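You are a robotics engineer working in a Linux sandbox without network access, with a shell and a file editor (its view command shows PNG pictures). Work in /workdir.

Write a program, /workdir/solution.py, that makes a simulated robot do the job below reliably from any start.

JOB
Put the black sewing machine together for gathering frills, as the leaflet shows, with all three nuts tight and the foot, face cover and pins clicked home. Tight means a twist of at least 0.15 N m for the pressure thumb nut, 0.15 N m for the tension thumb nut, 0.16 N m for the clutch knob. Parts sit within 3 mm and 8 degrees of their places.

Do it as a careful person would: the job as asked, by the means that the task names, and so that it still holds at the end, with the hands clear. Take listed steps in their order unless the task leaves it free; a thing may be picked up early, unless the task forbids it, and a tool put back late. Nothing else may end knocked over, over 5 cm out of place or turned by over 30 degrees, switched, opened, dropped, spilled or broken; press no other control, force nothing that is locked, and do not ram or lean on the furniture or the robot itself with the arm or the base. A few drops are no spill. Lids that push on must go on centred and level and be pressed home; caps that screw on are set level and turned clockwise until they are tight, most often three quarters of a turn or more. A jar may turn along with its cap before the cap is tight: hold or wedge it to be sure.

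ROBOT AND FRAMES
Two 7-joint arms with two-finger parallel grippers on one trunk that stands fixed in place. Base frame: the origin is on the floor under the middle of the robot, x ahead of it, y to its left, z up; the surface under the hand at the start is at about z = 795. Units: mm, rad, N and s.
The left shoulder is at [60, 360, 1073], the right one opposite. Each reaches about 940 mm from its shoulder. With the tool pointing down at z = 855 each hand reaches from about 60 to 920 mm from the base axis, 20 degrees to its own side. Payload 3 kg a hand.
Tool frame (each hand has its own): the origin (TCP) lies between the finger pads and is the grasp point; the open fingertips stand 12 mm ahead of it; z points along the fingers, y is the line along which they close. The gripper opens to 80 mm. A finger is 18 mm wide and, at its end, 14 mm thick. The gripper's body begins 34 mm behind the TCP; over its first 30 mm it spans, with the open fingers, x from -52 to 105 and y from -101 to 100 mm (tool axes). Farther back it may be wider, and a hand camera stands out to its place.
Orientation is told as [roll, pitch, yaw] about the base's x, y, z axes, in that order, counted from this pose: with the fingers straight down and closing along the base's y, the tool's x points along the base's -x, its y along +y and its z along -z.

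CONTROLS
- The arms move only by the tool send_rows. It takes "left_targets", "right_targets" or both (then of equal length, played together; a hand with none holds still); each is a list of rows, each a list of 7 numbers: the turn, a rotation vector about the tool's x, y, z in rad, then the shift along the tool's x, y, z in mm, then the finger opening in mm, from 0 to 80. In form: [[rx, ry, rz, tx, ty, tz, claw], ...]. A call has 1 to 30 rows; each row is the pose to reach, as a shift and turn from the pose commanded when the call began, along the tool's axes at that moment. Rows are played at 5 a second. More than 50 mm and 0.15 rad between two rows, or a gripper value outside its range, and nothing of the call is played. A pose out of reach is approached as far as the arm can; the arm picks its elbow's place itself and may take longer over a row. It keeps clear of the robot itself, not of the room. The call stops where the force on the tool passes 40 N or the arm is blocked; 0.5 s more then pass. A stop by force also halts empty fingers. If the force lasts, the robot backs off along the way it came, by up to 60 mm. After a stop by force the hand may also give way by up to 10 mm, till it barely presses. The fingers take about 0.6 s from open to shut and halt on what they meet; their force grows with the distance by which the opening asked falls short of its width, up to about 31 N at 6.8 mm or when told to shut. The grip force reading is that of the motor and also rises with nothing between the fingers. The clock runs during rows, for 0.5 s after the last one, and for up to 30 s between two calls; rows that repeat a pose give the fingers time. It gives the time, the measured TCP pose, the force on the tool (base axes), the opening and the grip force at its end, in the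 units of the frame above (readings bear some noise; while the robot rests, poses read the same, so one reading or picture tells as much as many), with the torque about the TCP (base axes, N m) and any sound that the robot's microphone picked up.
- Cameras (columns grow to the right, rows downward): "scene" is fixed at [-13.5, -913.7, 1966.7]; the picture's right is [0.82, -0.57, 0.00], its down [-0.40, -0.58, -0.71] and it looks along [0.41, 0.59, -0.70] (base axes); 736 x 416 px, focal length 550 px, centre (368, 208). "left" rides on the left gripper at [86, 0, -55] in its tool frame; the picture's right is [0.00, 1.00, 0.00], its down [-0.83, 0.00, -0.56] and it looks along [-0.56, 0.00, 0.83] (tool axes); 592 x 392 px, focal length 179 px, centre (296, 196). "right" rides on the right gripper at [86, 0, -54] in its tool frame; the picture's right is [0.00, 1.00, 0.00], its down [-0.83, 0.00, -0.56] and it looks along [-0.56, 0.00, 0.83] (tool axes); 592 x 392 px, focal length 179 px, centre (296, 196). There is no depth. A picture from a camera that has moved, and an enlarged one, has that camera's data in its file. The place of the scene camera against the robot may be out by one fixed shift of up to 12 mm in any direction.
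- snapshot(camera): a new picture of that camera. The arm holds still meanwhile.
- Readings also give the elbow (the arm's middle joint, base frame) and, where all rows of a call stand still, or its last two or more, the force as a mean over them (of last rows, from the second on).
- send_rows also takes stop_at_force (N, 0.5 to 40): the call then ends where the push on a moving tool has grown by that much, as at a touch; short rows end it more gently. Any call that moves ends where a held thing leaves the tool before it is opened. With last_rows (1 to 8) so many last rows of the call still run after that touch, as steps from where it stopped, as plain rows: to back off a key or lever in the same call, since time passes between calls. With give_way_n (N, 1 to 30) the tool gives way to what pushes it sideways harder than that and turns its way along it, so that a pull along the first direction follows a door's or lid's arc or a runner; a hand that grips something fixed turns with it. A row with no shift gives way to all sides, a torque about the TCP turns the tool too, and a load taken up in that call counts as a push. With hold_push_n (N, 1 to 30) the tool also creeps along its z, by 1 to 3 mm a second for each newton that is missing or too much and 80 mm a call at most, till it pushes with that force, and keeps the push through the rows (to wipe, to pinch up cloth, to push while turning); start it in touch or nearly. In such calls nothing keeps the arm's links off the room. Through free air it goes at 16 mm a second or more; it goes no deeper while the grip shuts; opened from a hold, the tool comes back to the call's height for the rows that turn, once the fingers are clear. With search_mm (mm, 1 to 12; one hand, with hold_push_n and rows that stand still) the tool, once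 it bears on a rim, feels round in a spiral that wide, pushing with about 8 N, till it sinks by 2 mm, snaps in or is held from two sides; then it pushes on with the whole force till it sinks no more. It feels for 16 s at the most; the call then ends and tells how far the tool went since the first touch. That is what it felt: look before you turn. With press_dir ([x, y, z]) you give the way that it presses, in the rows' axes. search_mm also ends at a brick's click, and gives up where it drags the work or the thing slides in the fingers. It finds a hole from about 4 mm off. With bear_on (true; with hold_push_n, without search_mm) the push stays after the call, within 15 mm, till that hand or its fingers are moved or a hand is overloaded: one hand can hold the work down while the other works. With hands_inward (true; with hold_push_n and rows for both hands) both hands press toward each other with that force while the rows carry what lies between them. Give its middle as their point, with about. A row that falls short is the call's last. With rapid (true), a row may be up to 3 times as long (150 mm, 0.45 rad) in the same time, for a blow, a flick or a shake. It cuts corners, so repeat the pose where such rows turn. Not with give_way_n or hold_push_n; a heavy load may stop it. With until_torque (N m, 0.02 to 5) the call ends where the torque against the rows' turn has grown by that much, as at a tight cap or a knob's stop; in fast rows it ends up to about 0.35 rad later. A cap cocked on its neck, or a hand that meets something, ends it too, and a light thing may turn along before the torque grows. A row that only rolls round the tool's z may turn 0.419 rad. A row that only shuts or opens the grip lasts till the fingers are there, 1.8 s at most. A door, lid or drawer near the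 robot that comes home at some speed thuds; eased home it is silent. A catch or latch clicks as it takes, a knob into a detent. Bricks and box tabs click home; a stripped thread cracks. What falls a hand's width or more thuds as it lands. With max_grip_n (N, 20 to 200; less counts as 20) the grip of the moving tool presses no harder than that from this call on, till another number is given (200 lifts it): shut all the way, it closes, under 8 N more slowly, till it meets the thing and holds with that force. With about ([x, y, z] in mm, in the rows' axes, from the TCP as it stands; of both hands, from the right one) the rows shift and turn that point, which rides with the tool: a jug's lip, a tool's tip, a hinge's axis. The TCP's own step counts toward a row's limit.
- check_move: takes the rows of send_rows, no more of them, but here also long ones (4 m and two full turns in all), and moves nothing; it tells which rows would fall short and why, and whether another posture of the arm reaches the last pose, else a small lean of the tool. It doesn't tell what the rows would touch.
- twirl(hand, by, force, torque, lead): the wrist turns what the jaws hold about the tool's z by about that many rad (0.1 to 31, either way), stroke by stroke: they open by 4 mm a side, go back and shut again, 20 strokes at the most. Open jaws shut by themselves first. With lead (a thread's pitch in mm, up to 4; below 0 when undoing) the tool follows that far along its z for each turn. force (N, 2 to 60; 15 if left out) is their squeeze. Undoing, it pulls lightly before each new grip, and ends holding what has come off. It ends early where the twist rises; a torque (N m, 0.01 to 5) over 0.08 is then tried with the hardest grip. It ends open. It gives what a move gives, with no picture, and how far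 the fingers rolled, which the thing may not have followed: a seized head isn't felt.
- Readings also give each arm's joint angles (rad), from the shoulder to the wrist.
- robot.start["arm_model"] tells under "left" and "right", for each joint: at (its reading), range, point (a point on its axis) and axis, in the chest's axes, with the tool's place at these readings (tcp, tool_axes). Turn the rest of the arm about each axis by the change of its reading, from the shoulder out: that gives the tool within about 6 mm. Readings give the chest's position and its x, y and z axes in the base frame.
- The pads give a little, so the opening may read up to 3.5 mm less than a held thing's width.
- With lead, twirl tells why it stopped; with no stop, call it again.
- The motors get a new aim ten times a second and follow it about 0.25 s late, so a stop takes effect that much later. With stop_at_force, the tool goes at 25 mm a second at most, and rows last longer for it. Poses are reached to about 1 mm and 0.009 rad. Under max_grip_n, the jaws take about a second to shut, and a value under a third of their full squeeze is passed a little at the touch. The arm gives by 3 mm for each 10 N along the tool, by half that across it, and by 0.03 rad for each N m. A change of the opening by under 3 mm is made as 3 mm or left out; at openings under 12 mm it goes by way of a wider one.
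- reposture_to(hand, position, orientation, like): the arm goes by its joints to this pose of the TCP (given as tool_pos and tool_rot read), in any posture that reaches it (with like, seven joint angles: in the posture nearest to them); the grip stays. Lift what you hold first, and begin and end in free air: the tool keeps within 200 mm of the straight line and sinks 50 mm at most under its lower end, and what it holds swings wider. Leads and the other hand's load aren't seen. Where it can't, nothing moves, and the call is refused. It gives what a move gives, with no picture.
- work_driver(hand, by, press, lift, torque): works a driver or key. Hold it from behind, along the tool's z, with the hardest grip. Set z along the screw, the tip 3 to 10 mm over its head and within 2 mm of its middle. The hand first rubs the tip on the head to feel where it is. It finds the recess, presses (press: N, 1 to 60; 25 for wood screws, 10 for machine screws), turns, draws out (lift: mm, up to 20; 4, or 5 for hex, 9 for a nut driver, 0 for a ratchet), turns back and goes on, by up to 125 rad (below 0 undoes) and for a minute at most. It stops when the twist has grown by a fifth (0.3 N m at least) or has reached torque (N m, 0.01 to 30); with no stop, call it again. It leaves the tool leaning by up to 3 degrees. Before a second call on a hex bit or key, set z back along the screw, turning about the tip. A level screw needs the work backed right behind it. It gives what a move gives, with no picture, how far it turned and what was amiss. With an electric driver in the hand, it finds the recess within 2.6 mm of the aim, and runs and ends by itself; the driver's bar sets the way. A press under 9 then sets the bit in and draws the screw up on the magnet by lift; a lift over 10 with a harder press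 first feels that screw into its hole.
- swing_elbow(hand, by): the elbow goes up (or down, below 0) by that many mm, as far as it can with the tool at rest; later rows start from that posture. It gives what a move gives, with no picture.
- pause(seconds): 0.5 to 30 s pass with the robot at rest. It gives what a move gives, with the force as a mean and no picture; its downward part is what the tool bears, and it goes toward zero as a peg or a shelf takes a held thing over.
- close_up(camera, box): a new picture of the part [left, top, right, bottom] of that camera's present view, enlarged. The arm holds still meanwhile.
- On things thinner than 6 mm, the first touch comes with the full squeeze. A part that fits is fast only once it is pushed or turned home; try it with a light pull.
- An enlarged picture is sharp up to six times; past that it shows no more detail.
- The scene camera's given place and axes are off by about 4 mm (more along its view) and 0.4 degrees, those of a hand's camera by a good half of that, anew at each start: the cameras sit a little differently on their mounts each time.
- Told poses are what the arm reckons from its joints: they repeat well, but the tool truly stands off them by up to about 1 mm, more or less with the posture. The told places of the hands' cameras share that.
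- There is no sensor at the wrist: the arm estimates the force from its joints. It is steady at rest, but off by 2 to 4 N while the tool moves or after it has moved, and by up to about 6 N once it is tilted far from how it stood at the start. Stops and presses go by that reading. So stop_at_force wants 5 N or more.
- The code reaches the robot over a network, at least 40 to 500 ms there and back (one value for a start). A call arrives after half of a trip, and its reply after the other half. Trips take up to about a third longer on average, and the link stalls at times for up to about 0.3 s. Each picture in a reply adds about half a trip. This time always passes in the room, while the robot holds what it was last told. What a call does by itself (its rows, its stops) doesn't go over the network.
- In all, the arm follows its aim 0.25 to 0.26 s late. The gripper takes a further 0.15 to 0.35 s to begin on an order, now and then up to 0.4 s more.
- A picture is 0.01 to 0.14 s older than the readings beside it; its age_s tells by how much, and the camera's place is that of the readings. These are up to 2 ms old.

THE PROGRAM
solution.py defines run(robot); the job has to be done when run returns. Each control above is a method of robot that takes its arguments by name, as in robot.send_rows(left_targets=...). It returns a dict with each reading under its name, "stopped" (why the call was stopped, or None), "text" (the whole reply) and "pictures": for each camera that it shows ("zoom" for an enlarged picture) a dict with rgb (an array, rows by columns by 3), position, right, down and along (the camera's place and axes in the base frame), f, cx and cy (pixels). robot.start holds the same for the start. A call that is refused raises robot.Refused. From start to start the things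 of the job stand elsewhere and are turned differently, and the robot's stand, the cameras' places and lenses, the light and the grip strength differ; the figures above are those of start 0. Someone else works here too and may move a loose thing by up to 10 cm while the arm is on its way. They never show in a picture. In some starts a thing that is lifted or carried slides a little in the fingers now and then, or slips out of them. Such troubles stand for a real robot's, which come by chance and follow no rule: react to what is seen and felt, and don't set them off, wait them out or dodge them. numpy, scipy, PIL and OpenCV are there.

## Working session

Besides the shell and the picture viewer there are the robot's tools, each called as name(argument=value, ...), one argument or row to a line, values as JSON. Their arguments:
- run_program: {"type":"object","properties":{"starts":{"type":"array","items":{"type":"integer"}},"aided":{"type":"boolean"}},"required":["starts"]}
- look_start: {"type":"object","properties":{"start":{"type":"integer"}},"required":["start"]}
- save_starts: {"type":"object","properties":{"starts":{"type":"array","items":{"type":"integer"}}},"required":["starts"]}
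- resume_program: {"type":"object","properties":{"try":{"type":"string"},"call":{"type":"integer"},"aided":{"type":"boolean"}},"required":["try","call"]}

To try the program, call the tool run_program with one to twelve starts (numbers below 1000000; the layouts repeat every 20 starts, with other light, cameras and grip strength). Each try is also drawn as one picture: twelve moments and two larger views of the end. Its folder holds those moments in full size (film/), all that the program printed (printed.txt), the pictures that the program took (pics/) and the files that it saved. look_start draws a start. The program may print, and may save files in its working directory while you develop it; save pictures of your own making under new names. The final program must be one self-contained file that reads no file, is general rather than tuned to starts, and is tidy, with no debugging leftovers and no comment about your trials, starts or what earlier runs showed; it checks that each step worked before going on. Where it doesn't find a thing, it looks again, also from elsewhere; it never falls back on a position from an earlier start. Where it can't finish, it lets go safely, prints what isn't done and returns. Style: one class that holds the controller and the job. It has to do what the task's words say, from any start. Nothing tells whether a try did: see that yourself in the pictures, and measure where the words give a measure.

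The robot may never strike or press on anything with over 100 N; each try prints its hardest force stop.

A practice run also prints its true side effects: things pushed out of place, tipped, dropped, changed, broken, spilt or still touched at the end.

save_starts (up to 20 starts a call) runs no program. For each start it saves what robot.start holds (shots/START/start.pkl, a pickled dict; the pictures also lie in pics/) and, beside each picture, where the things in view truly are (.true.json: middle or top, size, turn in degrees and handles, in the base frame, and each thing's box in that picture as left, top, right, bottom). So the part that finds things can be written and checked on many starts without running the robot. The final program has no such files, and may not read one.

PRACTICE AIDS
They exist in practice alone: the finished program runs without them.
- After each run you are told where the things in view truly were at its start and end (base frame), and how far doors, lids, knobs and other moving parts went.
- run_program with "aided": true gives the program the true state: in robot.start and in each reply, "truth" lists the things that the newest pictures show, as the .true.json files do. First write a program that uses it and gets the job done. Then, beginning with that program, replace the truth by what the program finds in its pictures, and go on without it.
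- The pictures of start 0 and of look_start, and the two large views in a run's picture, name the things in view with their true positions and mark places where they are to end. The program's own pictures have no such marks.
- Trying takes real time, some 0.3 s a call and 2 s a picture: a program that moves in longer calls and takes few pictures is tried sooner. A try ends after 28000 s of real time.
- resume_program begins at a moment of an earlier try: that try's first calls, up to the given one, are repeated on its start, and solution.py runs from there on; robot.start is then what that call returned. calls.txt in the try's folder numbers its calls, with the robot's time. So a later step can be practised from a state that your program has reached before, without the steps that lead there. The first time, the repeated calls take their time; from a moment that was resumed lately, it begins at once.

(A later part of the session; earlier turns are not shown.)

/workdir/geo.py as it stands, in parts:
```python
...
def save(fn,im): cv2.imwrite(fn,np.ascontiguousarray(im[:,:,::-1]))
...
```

View /workdir/v/ends037.png

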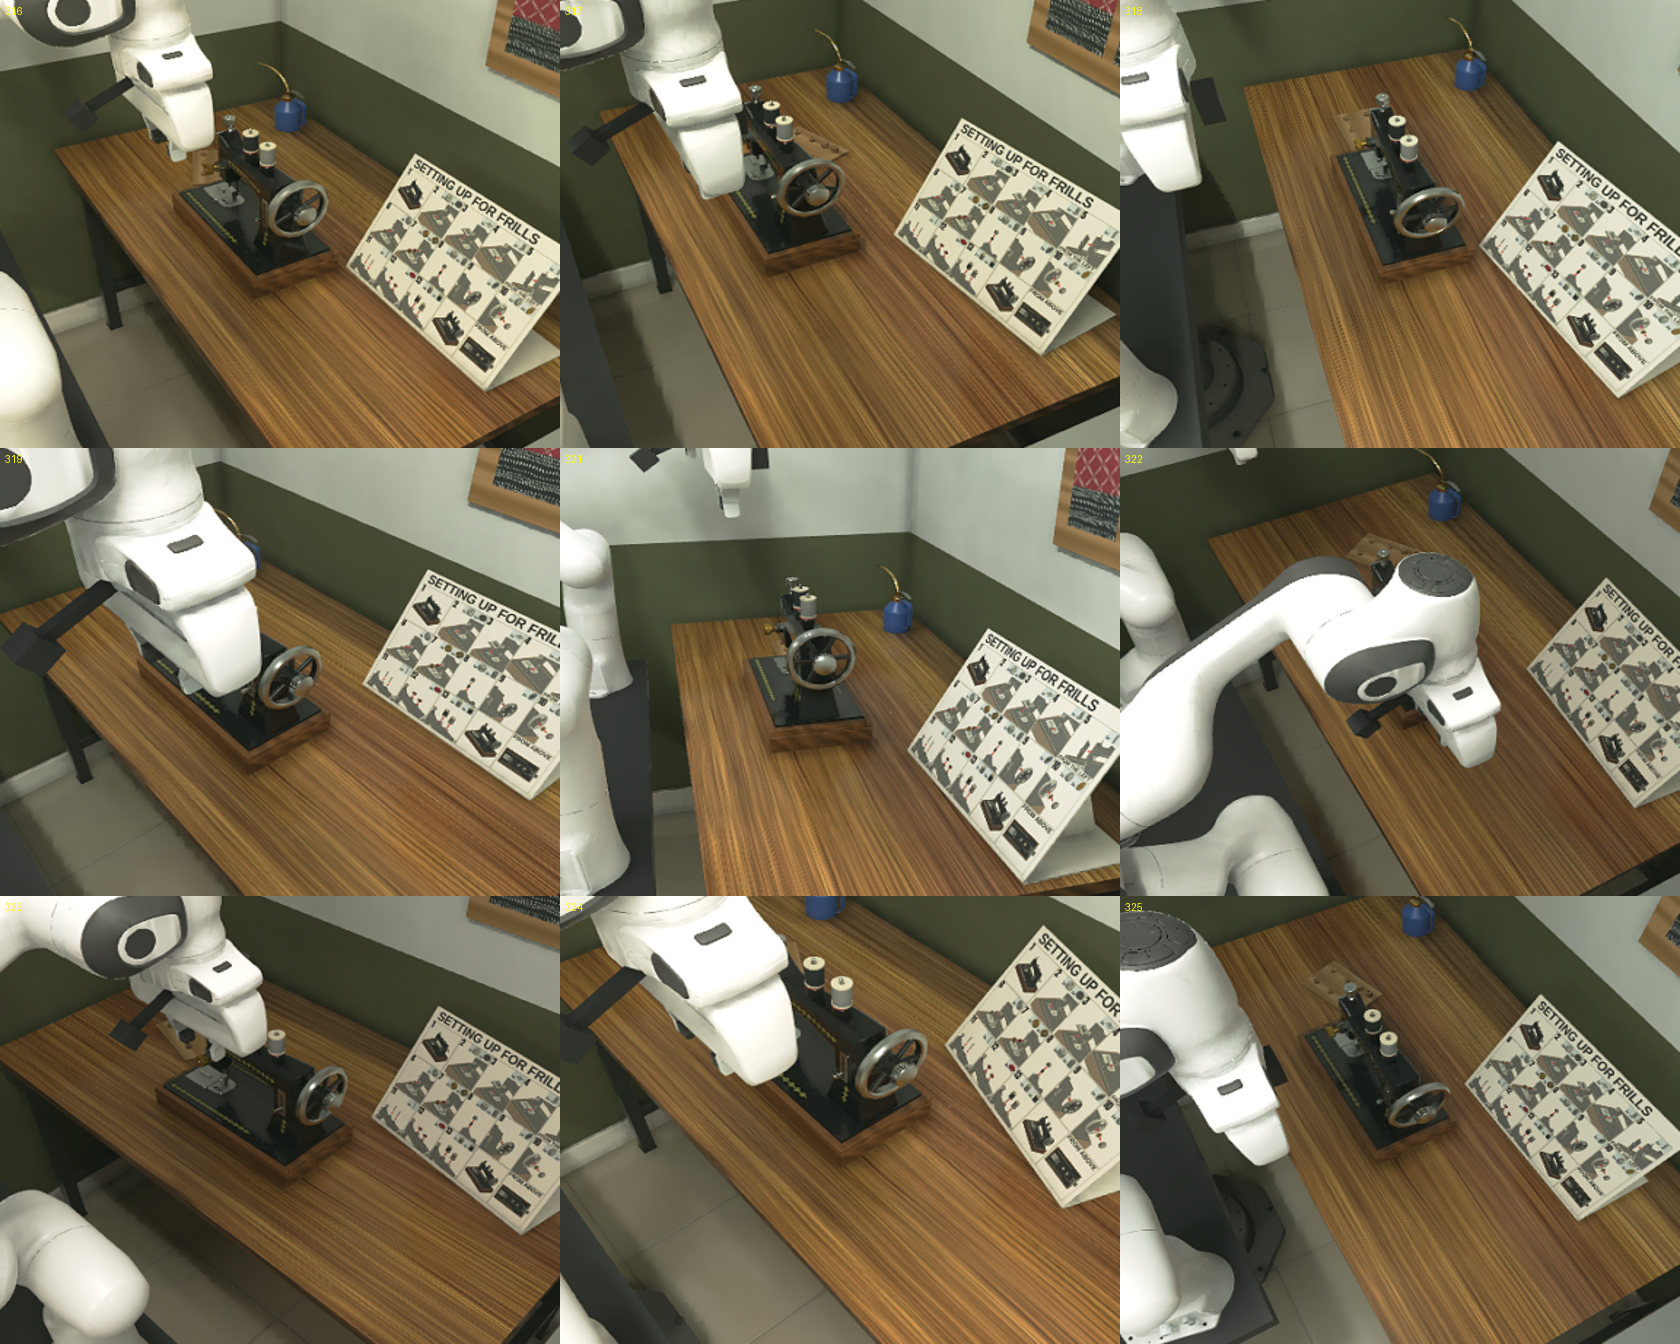

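```bash
cd /workdir && grep -n "cover" solution.py | head -40; awk '$2>560 && $2<935' runs/037_start320/calls.txt | awk '{printf "%s %s %s | ", $1,$2,$4}'; echo; ls runs/037_start320/pics | grep png | awk -F_ '$1>300 && $1<520' | tr '\n' ' '
```

```text
237:    cover=dict(tip=8, size=(61, 22, 23), colour="steel", period=180, face=oblong(53, 16, 5.5, 12),
324:    "cover": dict(seat=shift(0, 93, 133) @ LEFT, rolls=(0, 180), width=17.5, meets=8, play=6, click=True,
395:        """The arm's joints, and balls that cover its links, in the posture of the start."""
1045:        """How many mm a pixel of the view covers at the pose."""
1380:            if name == "cover":
1426:        height, lowest = model["size"][2], model["tip"] if name in ("plate", "cover", "wheel") else 0.5
270 565.5 send_rows | 271 568.9 send_rows | 272 571.3 send_rows | 273 572.9 send_rows | 274 574.8 send_rows | 275 576.9 send_rows | 276 580.8 reposture_to | 277 582.4 reposture_to | 278 584.6 send_rows | 279 585.1 close_up | 280 587.6 send_rows | 281 589.7 send_rows | 282 590.1 close_up | 283 593.1 send_rows | 284 594.2 send_rows | 285 596.2 send_rows | 286 598.0 send_rows | 287 599.5 send_rows | 288 601.5 send_rows | 289 604.5 reposture_to | 290 606.1 reposture_to | 291 607.6 reposture_to | 292 609.2 reposture_to | 293 610.8 reposture_to | 294 612.5 reposture_to | 295 614.3 reposture_to | 296 615.5 reposture_to | 297 616.8 send_rows | 298 617.9 send_rows | 299 624.5 send_rows | 300 627.1 send_rows | 301 628.7 send_rows | 302 631.2 send_rows | 303 631.7 close_up | 304 633.9 send_rows | 305 636.4 reposture_to | 306 639.8 reposture_to | 307 641.8 reposture_to | 308 643.8 reposture_to | 309 645.3 send_rows | 310 645.9 close_up | 311 647.7 send_rows | 312 649.0 send_rows | 313 649.4 close_up | 314 652.4 send_rows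 | 315 653.6 send_rows | 316 655.6 send_rows | 317 657.3 send_rows | 318 658.8 send_rows | 319 660.7 send_rows | 320 664.2 reposture_to | 321 665.9 reposture_to | 322 667.5 reposture_to | 323 669.1 reposture_to | 324 670.8 reposture_to | 325 672.6 reposture_to | 326 674.2 reposture_to | 327 676.3 reposture_to | 328 677.6 send_rows | 329 678.7 send_rows | 330 680.9 send_rows | 331 686.4 send_rows | 332 688.2 send_rows | 333 689.9 send_rows | 334 691.6 send_rows | 335 694.1 send_rows | 336 694.6 close_up | 337 698.0 send_rows | 338 700.6 reposture_to | 339 703.8 reposture_to | 340 706.0 reposture_to | 341 709.3 reposture_to | 342 710.5 send_rows | 343 711.0 close_up | 344 712.4 send_rows | 345 713.9 send_rows | 346 714.4 close_up | 347 717.4 send_rows | 348 718.5 send_rows | 349 720.4 send_rows | 350 722.2 send_rows | 351 723.8 send_rows | 352 725.8 send_rows | 353 728.3 reposture_to | 354 729.9 reposture_to | 355 731.5 reposture_to | 356 733.0 reposture_to | 357 734.3 reposture_to | 358 736.0 reposture_to | 359 737.6 reposture_to | 360 739.2 reposture_to | 361 740.6 reposture_to | 362 742.0 send_rows | 363 743.2 send_rows | 364 745.7 send_rows | 365 753.7 send_rows | 366 755.5 send_rows | 367 757.2 send_rows | 368 759.0 send_rows | 369 761.4 send_rows | 370 761.8 close_up | 371 764.6 send_rows | 372 767.9 reposture_to | 373 769.8 reposture_to | 374 771.4 send_rows | 375 772.0 close_up | 376 773.7 send_rows | 377 775.1 send_rows | 378 775.6 close_up | 379 778.5 send_rows | 380 779.6 send_rows | 381 781.6 send_rows | 382 783.1 send_rows | 383 784.7 send_rows | 384 786.8 send_rows | 385 789.3 reposture_to | 386 791.5 reposture_to | 387 793.4 reposture_to | 388 795.2 reposture_to | 389 796.8 reposture_to | 390 798.4 reposture_to | 391 799.8 reposture_to | 392 801.4 reposture_to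 | 393 802.9 reposture_to | 394 804.1 reposture_to | 395 805.5 reposture_to | 396 807.0 reposture_to | 397 808.6 reposture_to | 398 809.7 reposture_to | 399 811.1 send_rows | 400 812.3 send_rows | 401 814.8 send_rows | 402 821.8 send_rows | 403 823.4 send_rows | 404 867.1 twirl | 405 919.8 twirl | 406 921.0 send_rows | 
324_zoom.png 327_zoom.png 350_zoom.png 357_zoom.png 360_zoom.png 384_zoom.png 392_zoom.png 395_zoom.png 420_zoom.png 425_zoom.png 428_zoom.png 476_zoom.png 479_zoom.png 499_zoom.png 504_zoom.png 507_zoom.png 
```

```bash
cd /workdir && sed -n 296,345p solution.py; grep -n "    def " solution.py | tail -50; python3 - <<'E'
import glob,os,json
from PIL import Image, ImageDraw
fs=sorted(glob.glob('runs/037_start320/pics/*_zoom.png'))
fs=[f for f in fs if 455<int(os.path.basename(f)[:3])<660][:30]
M=Image.new('RGB',(6*280,5*250))
for i,f in enumerate(fs):
    a=Image.open(f).convert('RGB'); a.thumbnail((280,250)); ImageDraw.Draw(a).text((3,3),os.path.basename(f)[:3],fill='yellow'); M.paste(a,(i%6*280,i//6*250))
M.save('v/c320.png')
E
```

```text
def placed(kind, pose):
    """An entry of the map."""
    return dict(kind=kind, pose=pose, score=1)


def upright(part):
    return KINDS[part["kind"]].get("upright", np.eye(4))


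def guises(name):
    """The kinds that a part can be: standing, then fallen over."""
    return [kind for kind, model in KINDS.items() if model.get("of", kind) == NAMES[name]]

# The leaflet's steps. seat: the part's pose in the machine, which it enters along its own -z.
# rolls: how it may be turned there. grasps, width: how it is held. meets: how far before its seat
# it comes to the hole or stud. ends: how far before its seat it is let go, pressed or screwed.
# play: by how much it may stop short of that. plainness: how well it shows once it is seated.
FRONT, LEFT, RIGHT = turn(Y, -90), turn(X, -90) @ turn(Z, 90), turn(X, 90) @ turn(Z, 90)
ALL_ROUND = range(0, 360, 30)
TENSION_STUD, PRESSURE_STUD, SHAFT = shift(0, 72.3, 117.7) @ FRONT, shift(0, 74, 0), shift(0, 0, 147.2) @ RIGHT
SOCKETS = shift(0, -17, 0), shift(0, -83.5, 0)
STEPS = {
    "case": dict(seat=shift(0, 138, -19.8), rolls=(-135,), grasps=[grasp(7, 20)], width=30, meets=7, play=4.5),
    "bobbin": dict(seat=shift(0, 138, -18.3), rolls=(-100, -90), grasps=[grasp(8, 15)], width=19, meets=9.5, play=6),
    "plate": dict(seat=shift(0, 138.3, -4.3), rolls=(-90,), grasps=[grasp(7.5, 15)], width=7, meets=4.3, play=1.3,
                  plainness=0.6),
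    "foot": dict(seat=shift(1.2, 78.3, 2.8), rolls=(0,), width=13.5, meets=10, ends=5, play=1.5, click=True,
                 grasps=[shift(-12, 0, 22) @ turn(Y, -lean) @ DOWN for lean in (60, 58)]),
    "cover": dict(seat=shift(0, 93, 133) @ LEFT, rolls=(0, 180), width=17.5, meets=8, play=6, click=True,
                  grasps=[turn(Z, angle) @ grasp(8) for angle in range(0, 180, 30)]),
    "disc 1": dict(seat=TENSION_STUD @ shift(z=30.5), grasps=[grasp(-0.5)], width=25.5, meets=34),
    "disc 2": dict(seat=TENSION_STUD @ shift(z=34.5), grasps=[grasp(-0.5)], width=25.5, meets=30),
    "short_spring": dict(seat=TENSION_STUD @ shift(z=38.5), grasps=[grasp(2)], width=15.5, meets=26),
    "tension_nut": dict(seat=TENSION_STUD @ shift(z=50.5), grasps=[grasp(3)], width=25.7, meets=14, ends=6.5,
                        play=4, screw=True),
    "long_spring": dict(seat=PRESSURE_STUD @ shift(z=203), grasps=[grasp(6)], width=13, meets=34),
    "pressure_nut": dict(seat=PRESSURE_STUD @ shift(z=222), grasps=[grasp(4)], width=23.5, meets=15, ends=7,
                         play=4, screw=True),
    "wheel": dict(seat=SHAFT @ shift(z=185), grasps=[grasp(18.5)], width=33, meets=28),
    "washer": dict(seat=SHAFT @ shift(z=213), grasps=[grasp(0.5)], width=30.5, meets=19),
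    "knob": dict(seat=SHAFT @ shift(z=217), grasps=[grasp(3)], width=41.5, meets=15, ends=8.4, play=3.5, screw=True),
    "pin 1": dict(seat=SOCKETS[0] @ shift(z=175.4), grasps=[grasp(53.6)], width=5.2, meets=12, play=9, click=True),
    "pin 2": dict(seat=SOCKETS[1] @ shift(z=175.4), grasps=[grasp(53.6)], width=5.2, meets=12, play=9, click=True),
    "felt 1": dict(seat=SOCKETS[0] @ shift(z=195), grasps=[grasp(-0.5)], width=28, meets=48, ends=13, drop=True),
    "felt 2": dict(seat=SOCKETS[1] @ shift(z=195), grasps=[grasp(-0.5)], width=28, meets=48, ends=13, drop=True),
    "reel 1": dict(seat=SOCKETS[0] @ shift(z=199), grasps=[grasp(24)], width=30.5, meets=44),
    "reel 2": dict(seat=SOCKETS[1] @ shift(z=199), grasps=[grasp(24)], width=30.5, meets=44)}
HOVER = 80
# How many seconds one step may take before it is given up.
PATIENCE = 1800
1485:    def plan_standing(self, name):
1494:    def lying_hold(part, lean, yaw=0):
1500:    def lying_takers(self, name):
1508:    def plan_toppled(self, name):
1525:    def plan_askew(self, name):
1545:    def plan_laying(self, name):
1555:    def plan(self, name):
1560:    def plan_drag(self, hand, touch, name, vector):
1566:    def way_into_the_open(self, name):
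1571:        def shape(yaw, lean, side, _):
1590:    def blocker(self, name):
1600:    def troublesome(self, name):
1615:    def sight(self, hand, name, reach):
1630:    def locate(self, hand, name):
1647:    def inspect(self, name):
1663:    def hidden(self, eye, name):
1669:    def in_picture(self, eye, name):
1676:    def lose(self, name):
1681:    def shade(view, pose):
1689:    def bring(self, hand, planner, *arguments):
1700:    def pick(self, hand, name, hold):
1743:    def look_again(self, hand, name, hold):
1762:    def swap_reels(self):
1766:    def take(self, hand, name, hold):
1777:    def carried(self, hand):
1781:    def let_go(self, hand, part):
1789:    def release(self, hand, part, out):
1797:    def put_down(self, hand, spot):
1812:    def drag(self, hand, touch, name, vector):
1829:    def way_out(self, name):
1832:    def depth(self, hand):
1837:    def approach(self, hand, name, hold):
1845:    def fit(self, hand, way):
1866:    def insert(self, hand, before):
1886:    def click(self, hand, way):
1896:    def screw(self, hand):
1928:    def push_foot_home(self, hand, way):
1941:    def seen_seated(self, hand, name, depth):
1950:    def check_seat(self, hand, name):
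1968:    def resume(self, name):
1990:    def search(self, name):
2003:    def search_everywhere(self, name, last):
2016:    def advance(self, name):
2028:    def take_on(self, name):
2047:    def make_room(self, name):
2058:    def bring_out(self, name):
2063:    def attempt(self, action, *arguments):
2072:    def assemble(self):
2091:    def clear_hand(self, hand):
2101:    def work(self):
```

View /workdir/v/c320.png

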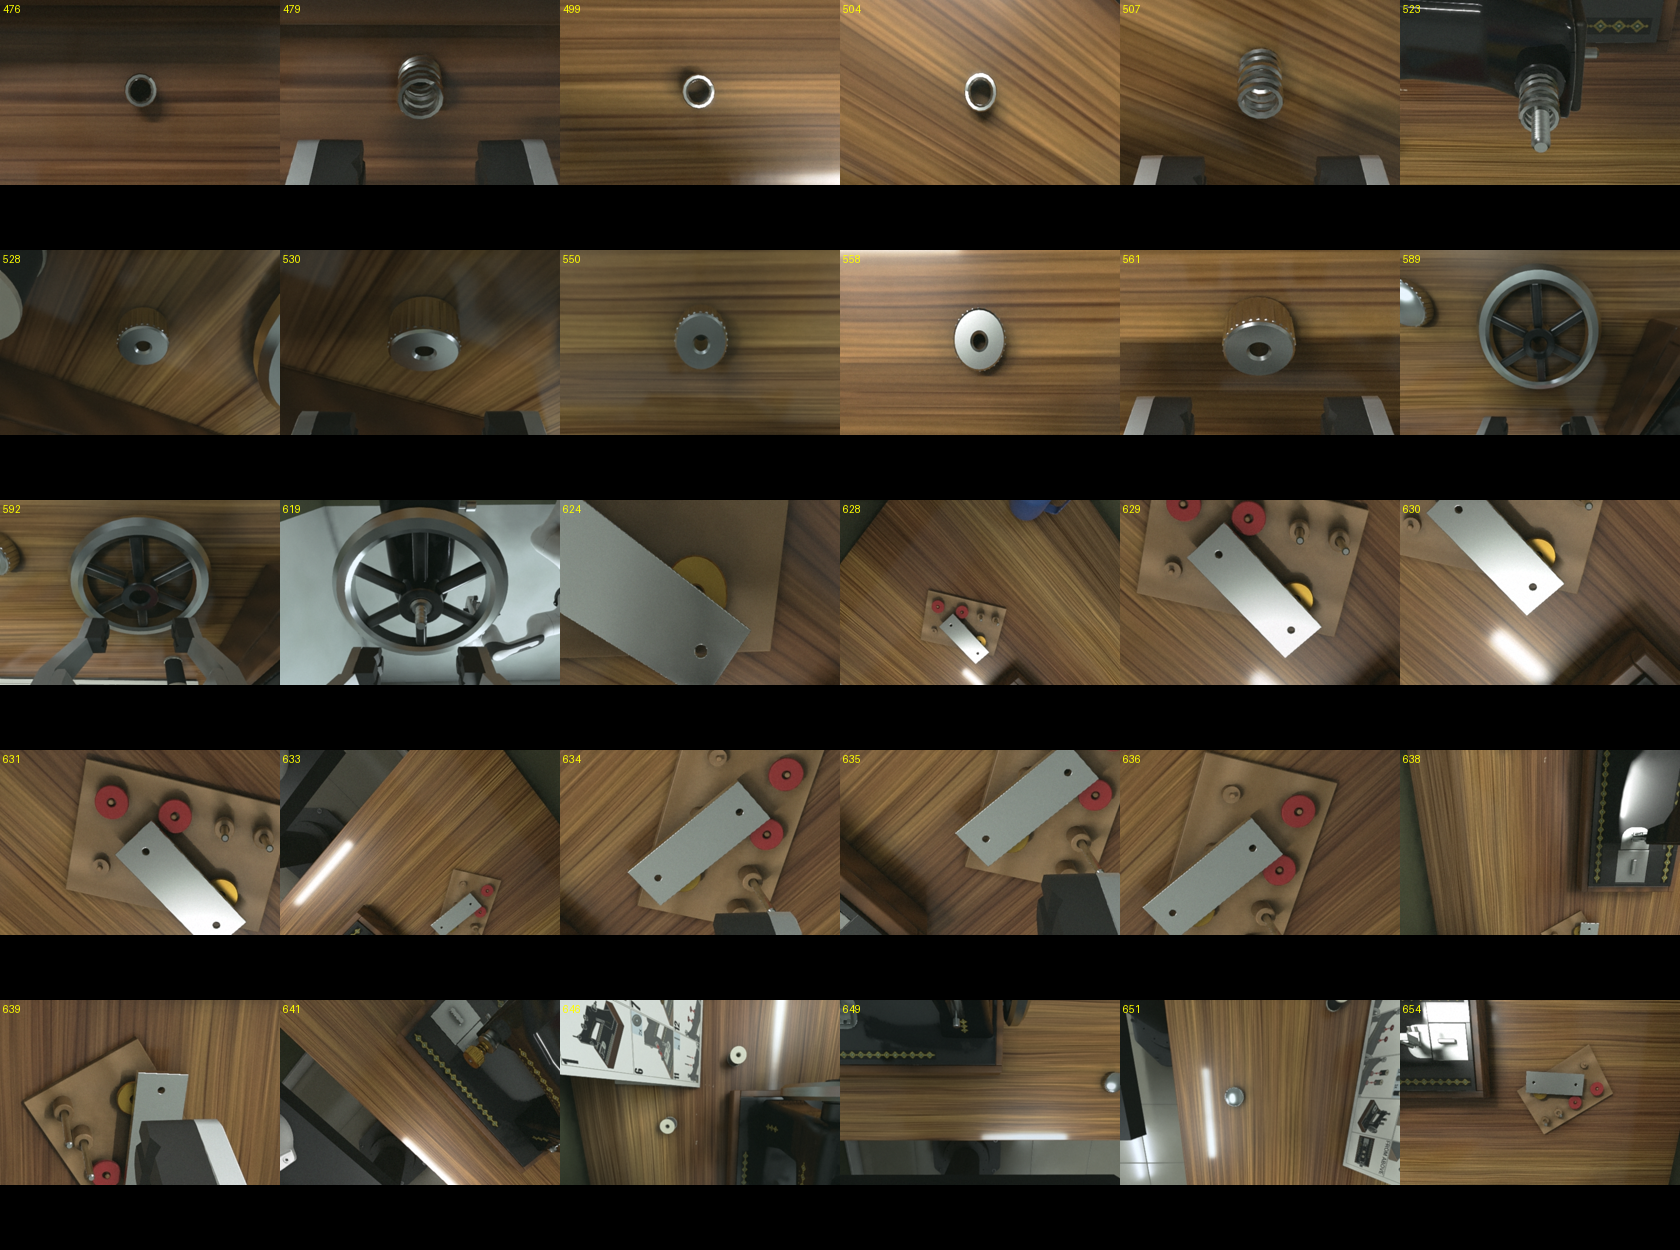

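```bash
cd /workdir && sed -n 1837,1990p solution.py; awk '$1>=215 && $1<=282' runs/037_start320/calls.txt | awk '{printf "%s %s %s | ", $1,$2,$4}'; python3 - <<'E'
import glob,os,json
from PIL import Image, ImageDraw
fs=sorted(glob.glob('runs/037_start320/pics/*_zoom.png'))
fs=[f for f in fs if 225<int(os.path.basename(f)[:3])<400][-15:]
M=Image.new('RGB',(5*336,3*230))
for i,f in enumerate(fs):
    a=Image.open(f).convert('RGB'); a.thumbnail((336,230)); ImageDraw.Draw(a).text((3,3),os.path.basename(f)[:3],fill='yellow'); M.paste(a,(i%5*336,i//5*230))
M.save('v/c320.png')
E
```

```text
    def approach(self, hand, name, hold):
        """Brings the hand before the part's seat, and gives its way in."""
        way = self.bring(hand, self.plan_fit, name, hold)
        if name == "foot":
            self.exits[hand].append(way.pop(1))
            self.move(hand, self.exits[hand][-1])
        return way

    def fit(self, hand, way):
        """Puts the held part on its seat by this way, makes it fast there and lets go."""
        name, _ = self.held[hand]
        step, out = STEPS[name], self.way_out(name)
        self.heard = ""
        self.insert(hand, shift(*out * (step["meets"] + 5 - step.get("ends", 0))) @ way[1])
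        if name == "plate":
            self.press(hand, -out, 9, 16, circle=2.8)
        if step.get("screw"):
            self.screw(hand)
        if step.get("click") and name != "foot":
            self.click(hand, -out)
        if name == "foot":
            self.release(hand, None, out)
            self.push_foot_home(hand, way)
        else:
            self.done.append(name)
            self.release(hand, placed(NAMES[name], self.seat(name)), out)
        if not step.get("screw") and not step.get("click"):
            self.check_seat(hand, name)

    def insert(self, hand, before):
        """Feels the held part into its hole or onto its stud, from this pose of the tool and from beside it."""
        name = self.held[hand][0]
        step, out = STEPS[name], self.way_out(name)
        ends = step.get("ends", 0)
        aim = ends - (0 if step.get("drop") or name == "foot" else 3)
        across = self.seat(name)[:3, 1]
        for aside in (0 * across, -across, across, np.cross(out, across), np.cross(across, out)):
            if self.depth(hand) > step["meets"]:
                self.reach(hand, shift(*1.6 * aside) @ before, 15)
            for search in (0, 3, 5)[:2 if aside.any() else 3]:
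                if search:
                    self.press(hand, -out, 10, search_mm=search)
                if self.depth(hand) > aim + 0.5 and "snap" not in self.heard:
                    self.slide(hand, -out * (self.depth(hand) - aim), 1.5, stop_at_force=9)
                if self.depth(hand) < ends + step.get("play", 2.5) or "snap" in self.heard:
                    return
            self.slide(hand, out * (step["meets"] + 5 - self.depth(hand)), 4)
        raise RuntimeError("it does not go in")

    def click(self, hand, way):
        """Presses until the catch is heard, at last a little deeper than the arm's sense of force asks."""
        for force, deeper in ((26, 0), (30, 0), (30, 1.5), (30, 2.5)):
            self.press(hand, way, force, 12)
            if deeper and "snap" not in self.heard:
                self.slide(hand, deeper * way, 0.5)
            if "snap" in self.heard:
                return
        raise RuntimeError("it did not click home")

    def screw(self, hand):
        """Turns the held nut until it is tight, and tries that with a firm grip.

        One that binds early is undone. One that never catches the thread is to be turned over.
        """
        name, hold = self.held[hand]
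        turned = 0
        for _ in range(8):
            twirled = self.call("twirl", hand, by=12.5, force=15, torque=0.25, lead=1.0)
            turned += twirled["fingers rolled"]
            depth, there = self.depth(hand), inv(self.seat(name)) @ self.carried(hand)
            due = shift(z=max(0, STEPS[name]["ends"] - turned / (2 * np.pi))) @ heading(there)
            self.claw[hand] = twirled[hand + "_opening"]
            if np.linalg.norm((there - due)[:3, 3]) > 1.2:
                self.move(hand, self.seat(name) @ due @ hold, 1.5, stop_at_force=10)
            if "rose" in str(twirled["stopped"]):
                self.grip(hand, 0)
                if self.play(hand, [(0, 0, 0.012 * k, 0, 0, 0) for k in range(1, 26)], until_torque=0.2):
                    continue
                if turned > 22 or depth < 3 or name in self.resumed:
                    return
                self.call("twirl", hand, by=-turned - 7, force=30, lead=-1.0)
                break
        else:
            if "lying " + name in KINDS:
                self.upside_down.add(name)
        self.grip(hand, 0)
        self.doubted.append(name)
        if self.doubted.count(name) > 4:
            raise Hopeless(f"the {name} does not get tight")
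        raise RuntimeError("it does not get tight")

    def push_foot_home(self, hand, way):
        """Pushes the foot, which sits loosely on its peg, with the shut fingers until it clicks."""
        ahead = -self.way_out("foot")
        self.grip(hand, 0)
        self.exits[hand] = [way[0], shift(*-40 * ahead) @ way[1]]
        self.move(hand, self.exits[hand][-1])
        self.reach(hand, shift(*-17 * ahead - Z) @ way[1], 15)
        self.slide(hand, 15 * ahead, 1.5, stop_at_force=10)
        self.click(hand, ahead)
        self.parts["foot"] = placed("foot", self.seat("foot"))
        self.done.append("foot")
        self.withdraw(hand)

    def seen_seated(self, hand, name, depth):
        """Whether the hand's camera shows the part on its seat, or so far before it at the most."""
        step, kind = STEPS[name], NAMES[name]
        seat = self.seat(name) @ turn(Z, step.get("rolls", (0,))[0])
        view = self.shoot(hand, apply(seat, 5 * Z), 2 * max(KINDS[kind]["size"]) + 25 + depth)
        aside = np.linspace(-1.5, 1.5, 7)
        offsets = [shift(*offset) for offset in product(aside, aside, np.arange(-3.5, depth, 0.5))]
        return self.likeness(view, kind, seat @ offsets).max() > step.get("plainness", 0.28)

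    def check_seat(self, hand, name):
        """Looks whether the part has stayed on its seat. Its step is open again if it is found loose.

        The plate, which may lie cocked in its opening, is then taken anew from there.
        """
        if self.seen_seated(hand, name, STEPS[name].get("play", 2.5) + 2) or self.doubted.count(name) > 2:
            return
        self.doubted.append(name)
        self.done.remove(name)
        if name == "plate":
            self.parts[name] = placed(name, self.seat(name) @ turn(Z, STEPS[name]["rolls"][0]))
            return
        seated = self.parts.pop(name)
        self.attempt(self.look_round, name)
        if any(twin not in self.parts for twin in NAMES if NAMES[twin] == NAMES[name] and twin not in self.done):
            self.parts[name] = seated
            self.done.append(name)

    def resume(self, name):
        """Goes on with a part that slipped out before its seat, if it is there; one to be made fast is felt for."""
        step = STEPS[name]
        del self.last_seen[name]
        for _, hand, hold in self.takers(name)[:1]:
            self.withdraw(hand)
            self.grip(hand, step["width"] + 8)
            way = self.approach(hand, name, hold)
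            if step.get("screw") or step.get("click"):
                self.move(hand, way[1], 3, stop_at_force=8)
                if abs(self.grip(hand, 0) - step["width"]) < 2.5:
                    self.resumed.add(name)
                    self.take(hand, name, hold)
                    self.fit(hand, way)
                else:
                    self.grip(hand, step["width"] + 8)
            elif self.seen_seated(hand, name, step["meets"]):
                self.parts[name] = placed(NAMES[name], self.seat(name))
                self.done.append(name)

    # ---------------------------------------------------------------- the job

    def search(self, name):
215 430.8 send_rows | 216 431.9 send_rows | 217 434.3 send_rows | 218 437.9 send_rows | 219 439.8 send_rows | 220 441.6 send_rows | 221 443.7 send_rows | 222 446.0 send_rows | 223 447.8 send_rows | 224 449.1 send_rows | 225 450.5 send_rows | 226 451.7 send_rows | 227 454.7 send_rows | 228 458.0 send_rows | 229 460.3 send_rows | 230 463.0 send_rows | 231 465.3 send_rows | 232 467.2 reposture_to | 233 470.3 reposture_to | 234 471.8 reposture_to | 235 475.2 reposture_to | 236 476.9 send_rows | 237 477.4 close_up | 238 479.3 send_rows | 239 480.6 send_rows | 240 481.2 close_up | 241 484.1 send_rows | 242 485.3 send_rows | 243 487.2 send_rows | 244 488.9 send_rows | 245 490.5 send_rows | 246 492.4 send_rows | 247 495.1 reposture_to | 248 496.9 reposture_to | 249 498.5 reposture_to | 250 500.0 reposture_to | 251 501.4 reposture_to | 252 502.9 reposture_to | 253 504.3 reposture_to | 254 505.7 reposture_to | 255 507.2 reposture_to | 256 508.7 reposture_to | 257 510.2 reposture_to | 258 511.5 reposture_to | 259 512.8 send_rows | 260 514.0 send_rows | 261 515.9 send_rows | 262 533.3 send_rows | 263 535.1 send_rows | 264 552.4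 send_rows | 265 554.2 send_rows | 266 555.5 send_rows | 267 556.6 send_rows | 268 557.7 send_rows | 269 559.9 send_rows | 270 565.5 send_rows | 271 568.9 send_rows | 272 571.3 send_rows | 273 572.9 send_rows | 274 574.8 send_rows | 275 576.9 send_rows | 276 580.8 reposture_to | 277 582.4 reposture_to | 278 584.6 send_rows | 279 585.1 close_up | 280 587.6 send_rows | 281 589.7 send_rows | 282 590.1 close_up | 
```

View /workdir/v/c320.png

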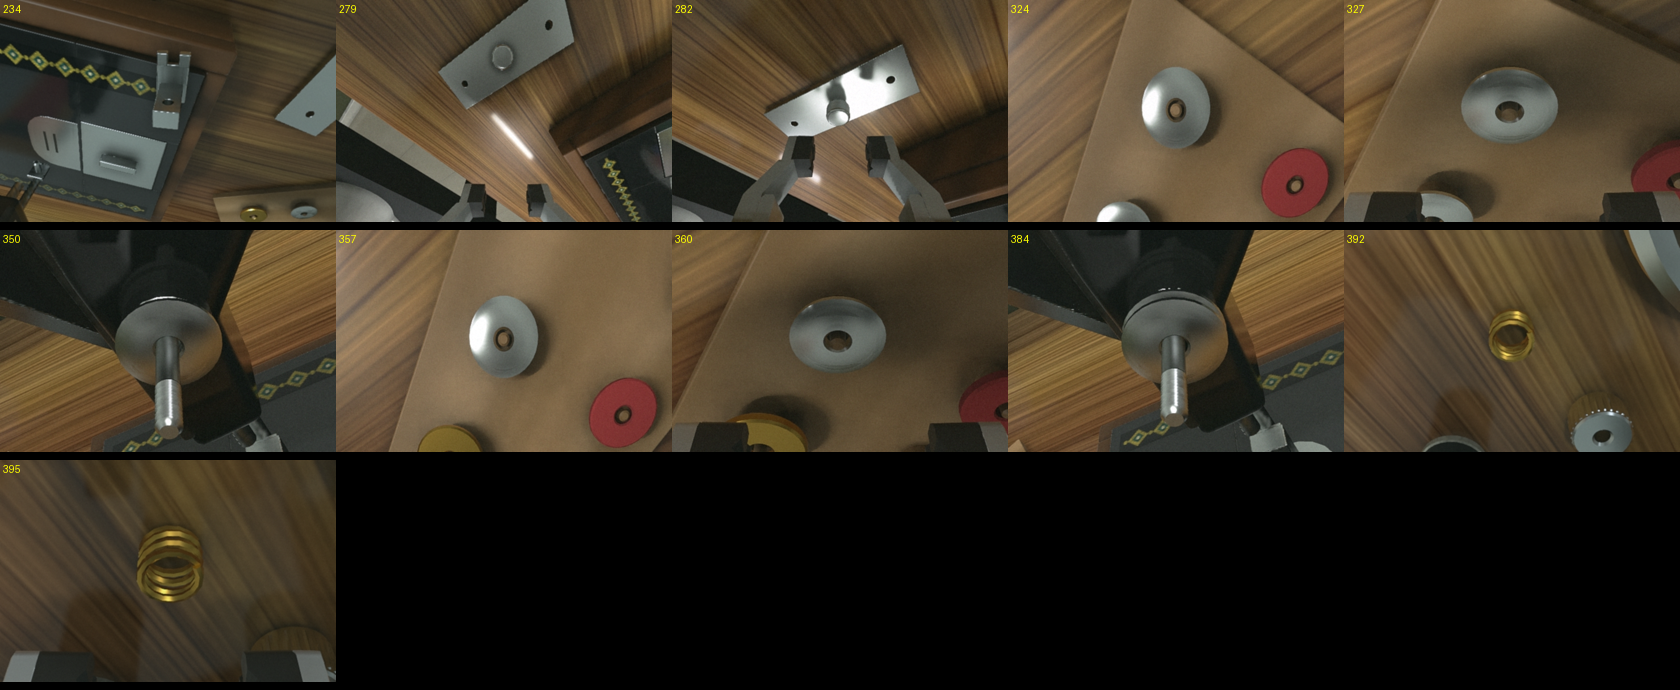

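```bash
cd /workdir && ls runs/037_start320/film && python3 - <<'E'
import glob,os
from PIL import Image, ImageDraw
fs=sorted(glob.glob('runs/037_start320/film/*.png'))[6:12]
M=Image.new('RGB',(3*540,2*480))
for i,f in enumerate(fs):
    a=Image.open(f).convert('RGB'); w,h=a.size
    a=a.crop((int(w*.28),int(h*.25),int(w*.58),int(h*.7))).resize((540,480),Image.LANCZOS); ImageDraw.Draw(a).text((3,3),os.path.basename(f),fill='yellow'); M.paste(a,(i%3*540,i//3*480))
M.save('v/c320.png')
E
cmp solution.py runs/037_start325/solution.py && echo "solution.py is the file that was run"; grep -nE "open\(|pickle|truth|np\.load|imread" solution.py
```

```text
00_0s.png
01_59s.png
02_110s.png
03_185s.png
04_288s.png
05_452s.png
06_629s.png
07_822s.png
08_1026s.png
09_1293s.png
10_1596s.png
11_1887s.png
solution.py is the file that was run
1566:    def way_into_the_open(self, name):
2040:        elif self.parts[name]["score"] > 0.6 and (way := self.way_into_the_open(name)):
2060:        if not self.make_room(name) and (way := self.way_into_the_open(name)):
```

View /workdir/v/c320.png

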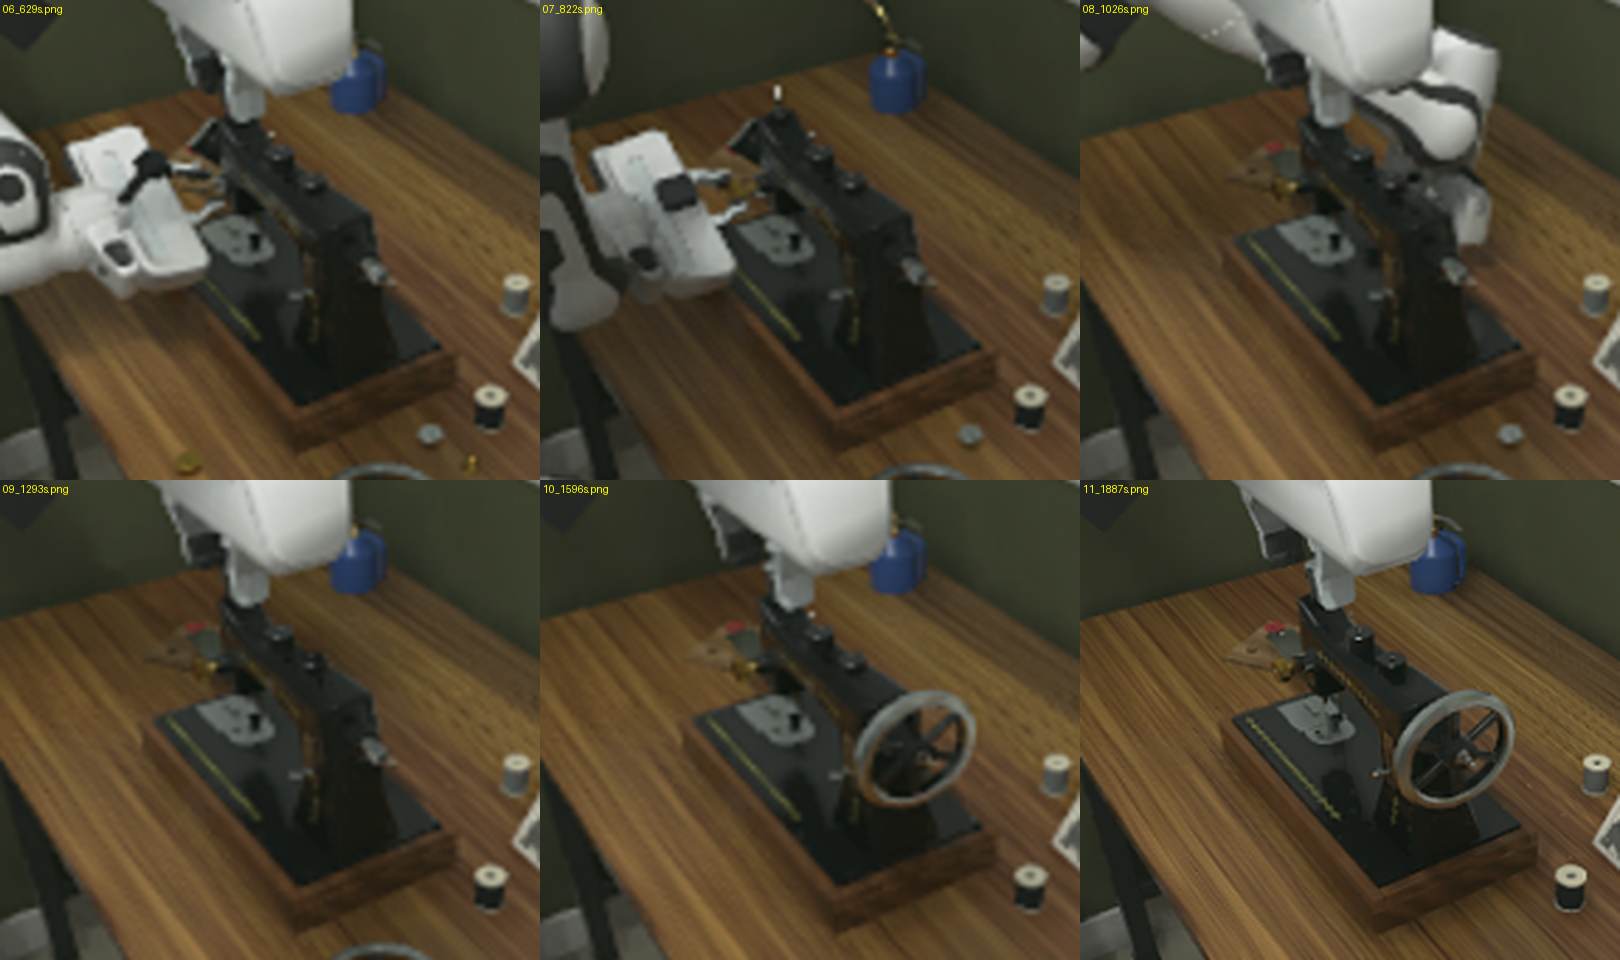

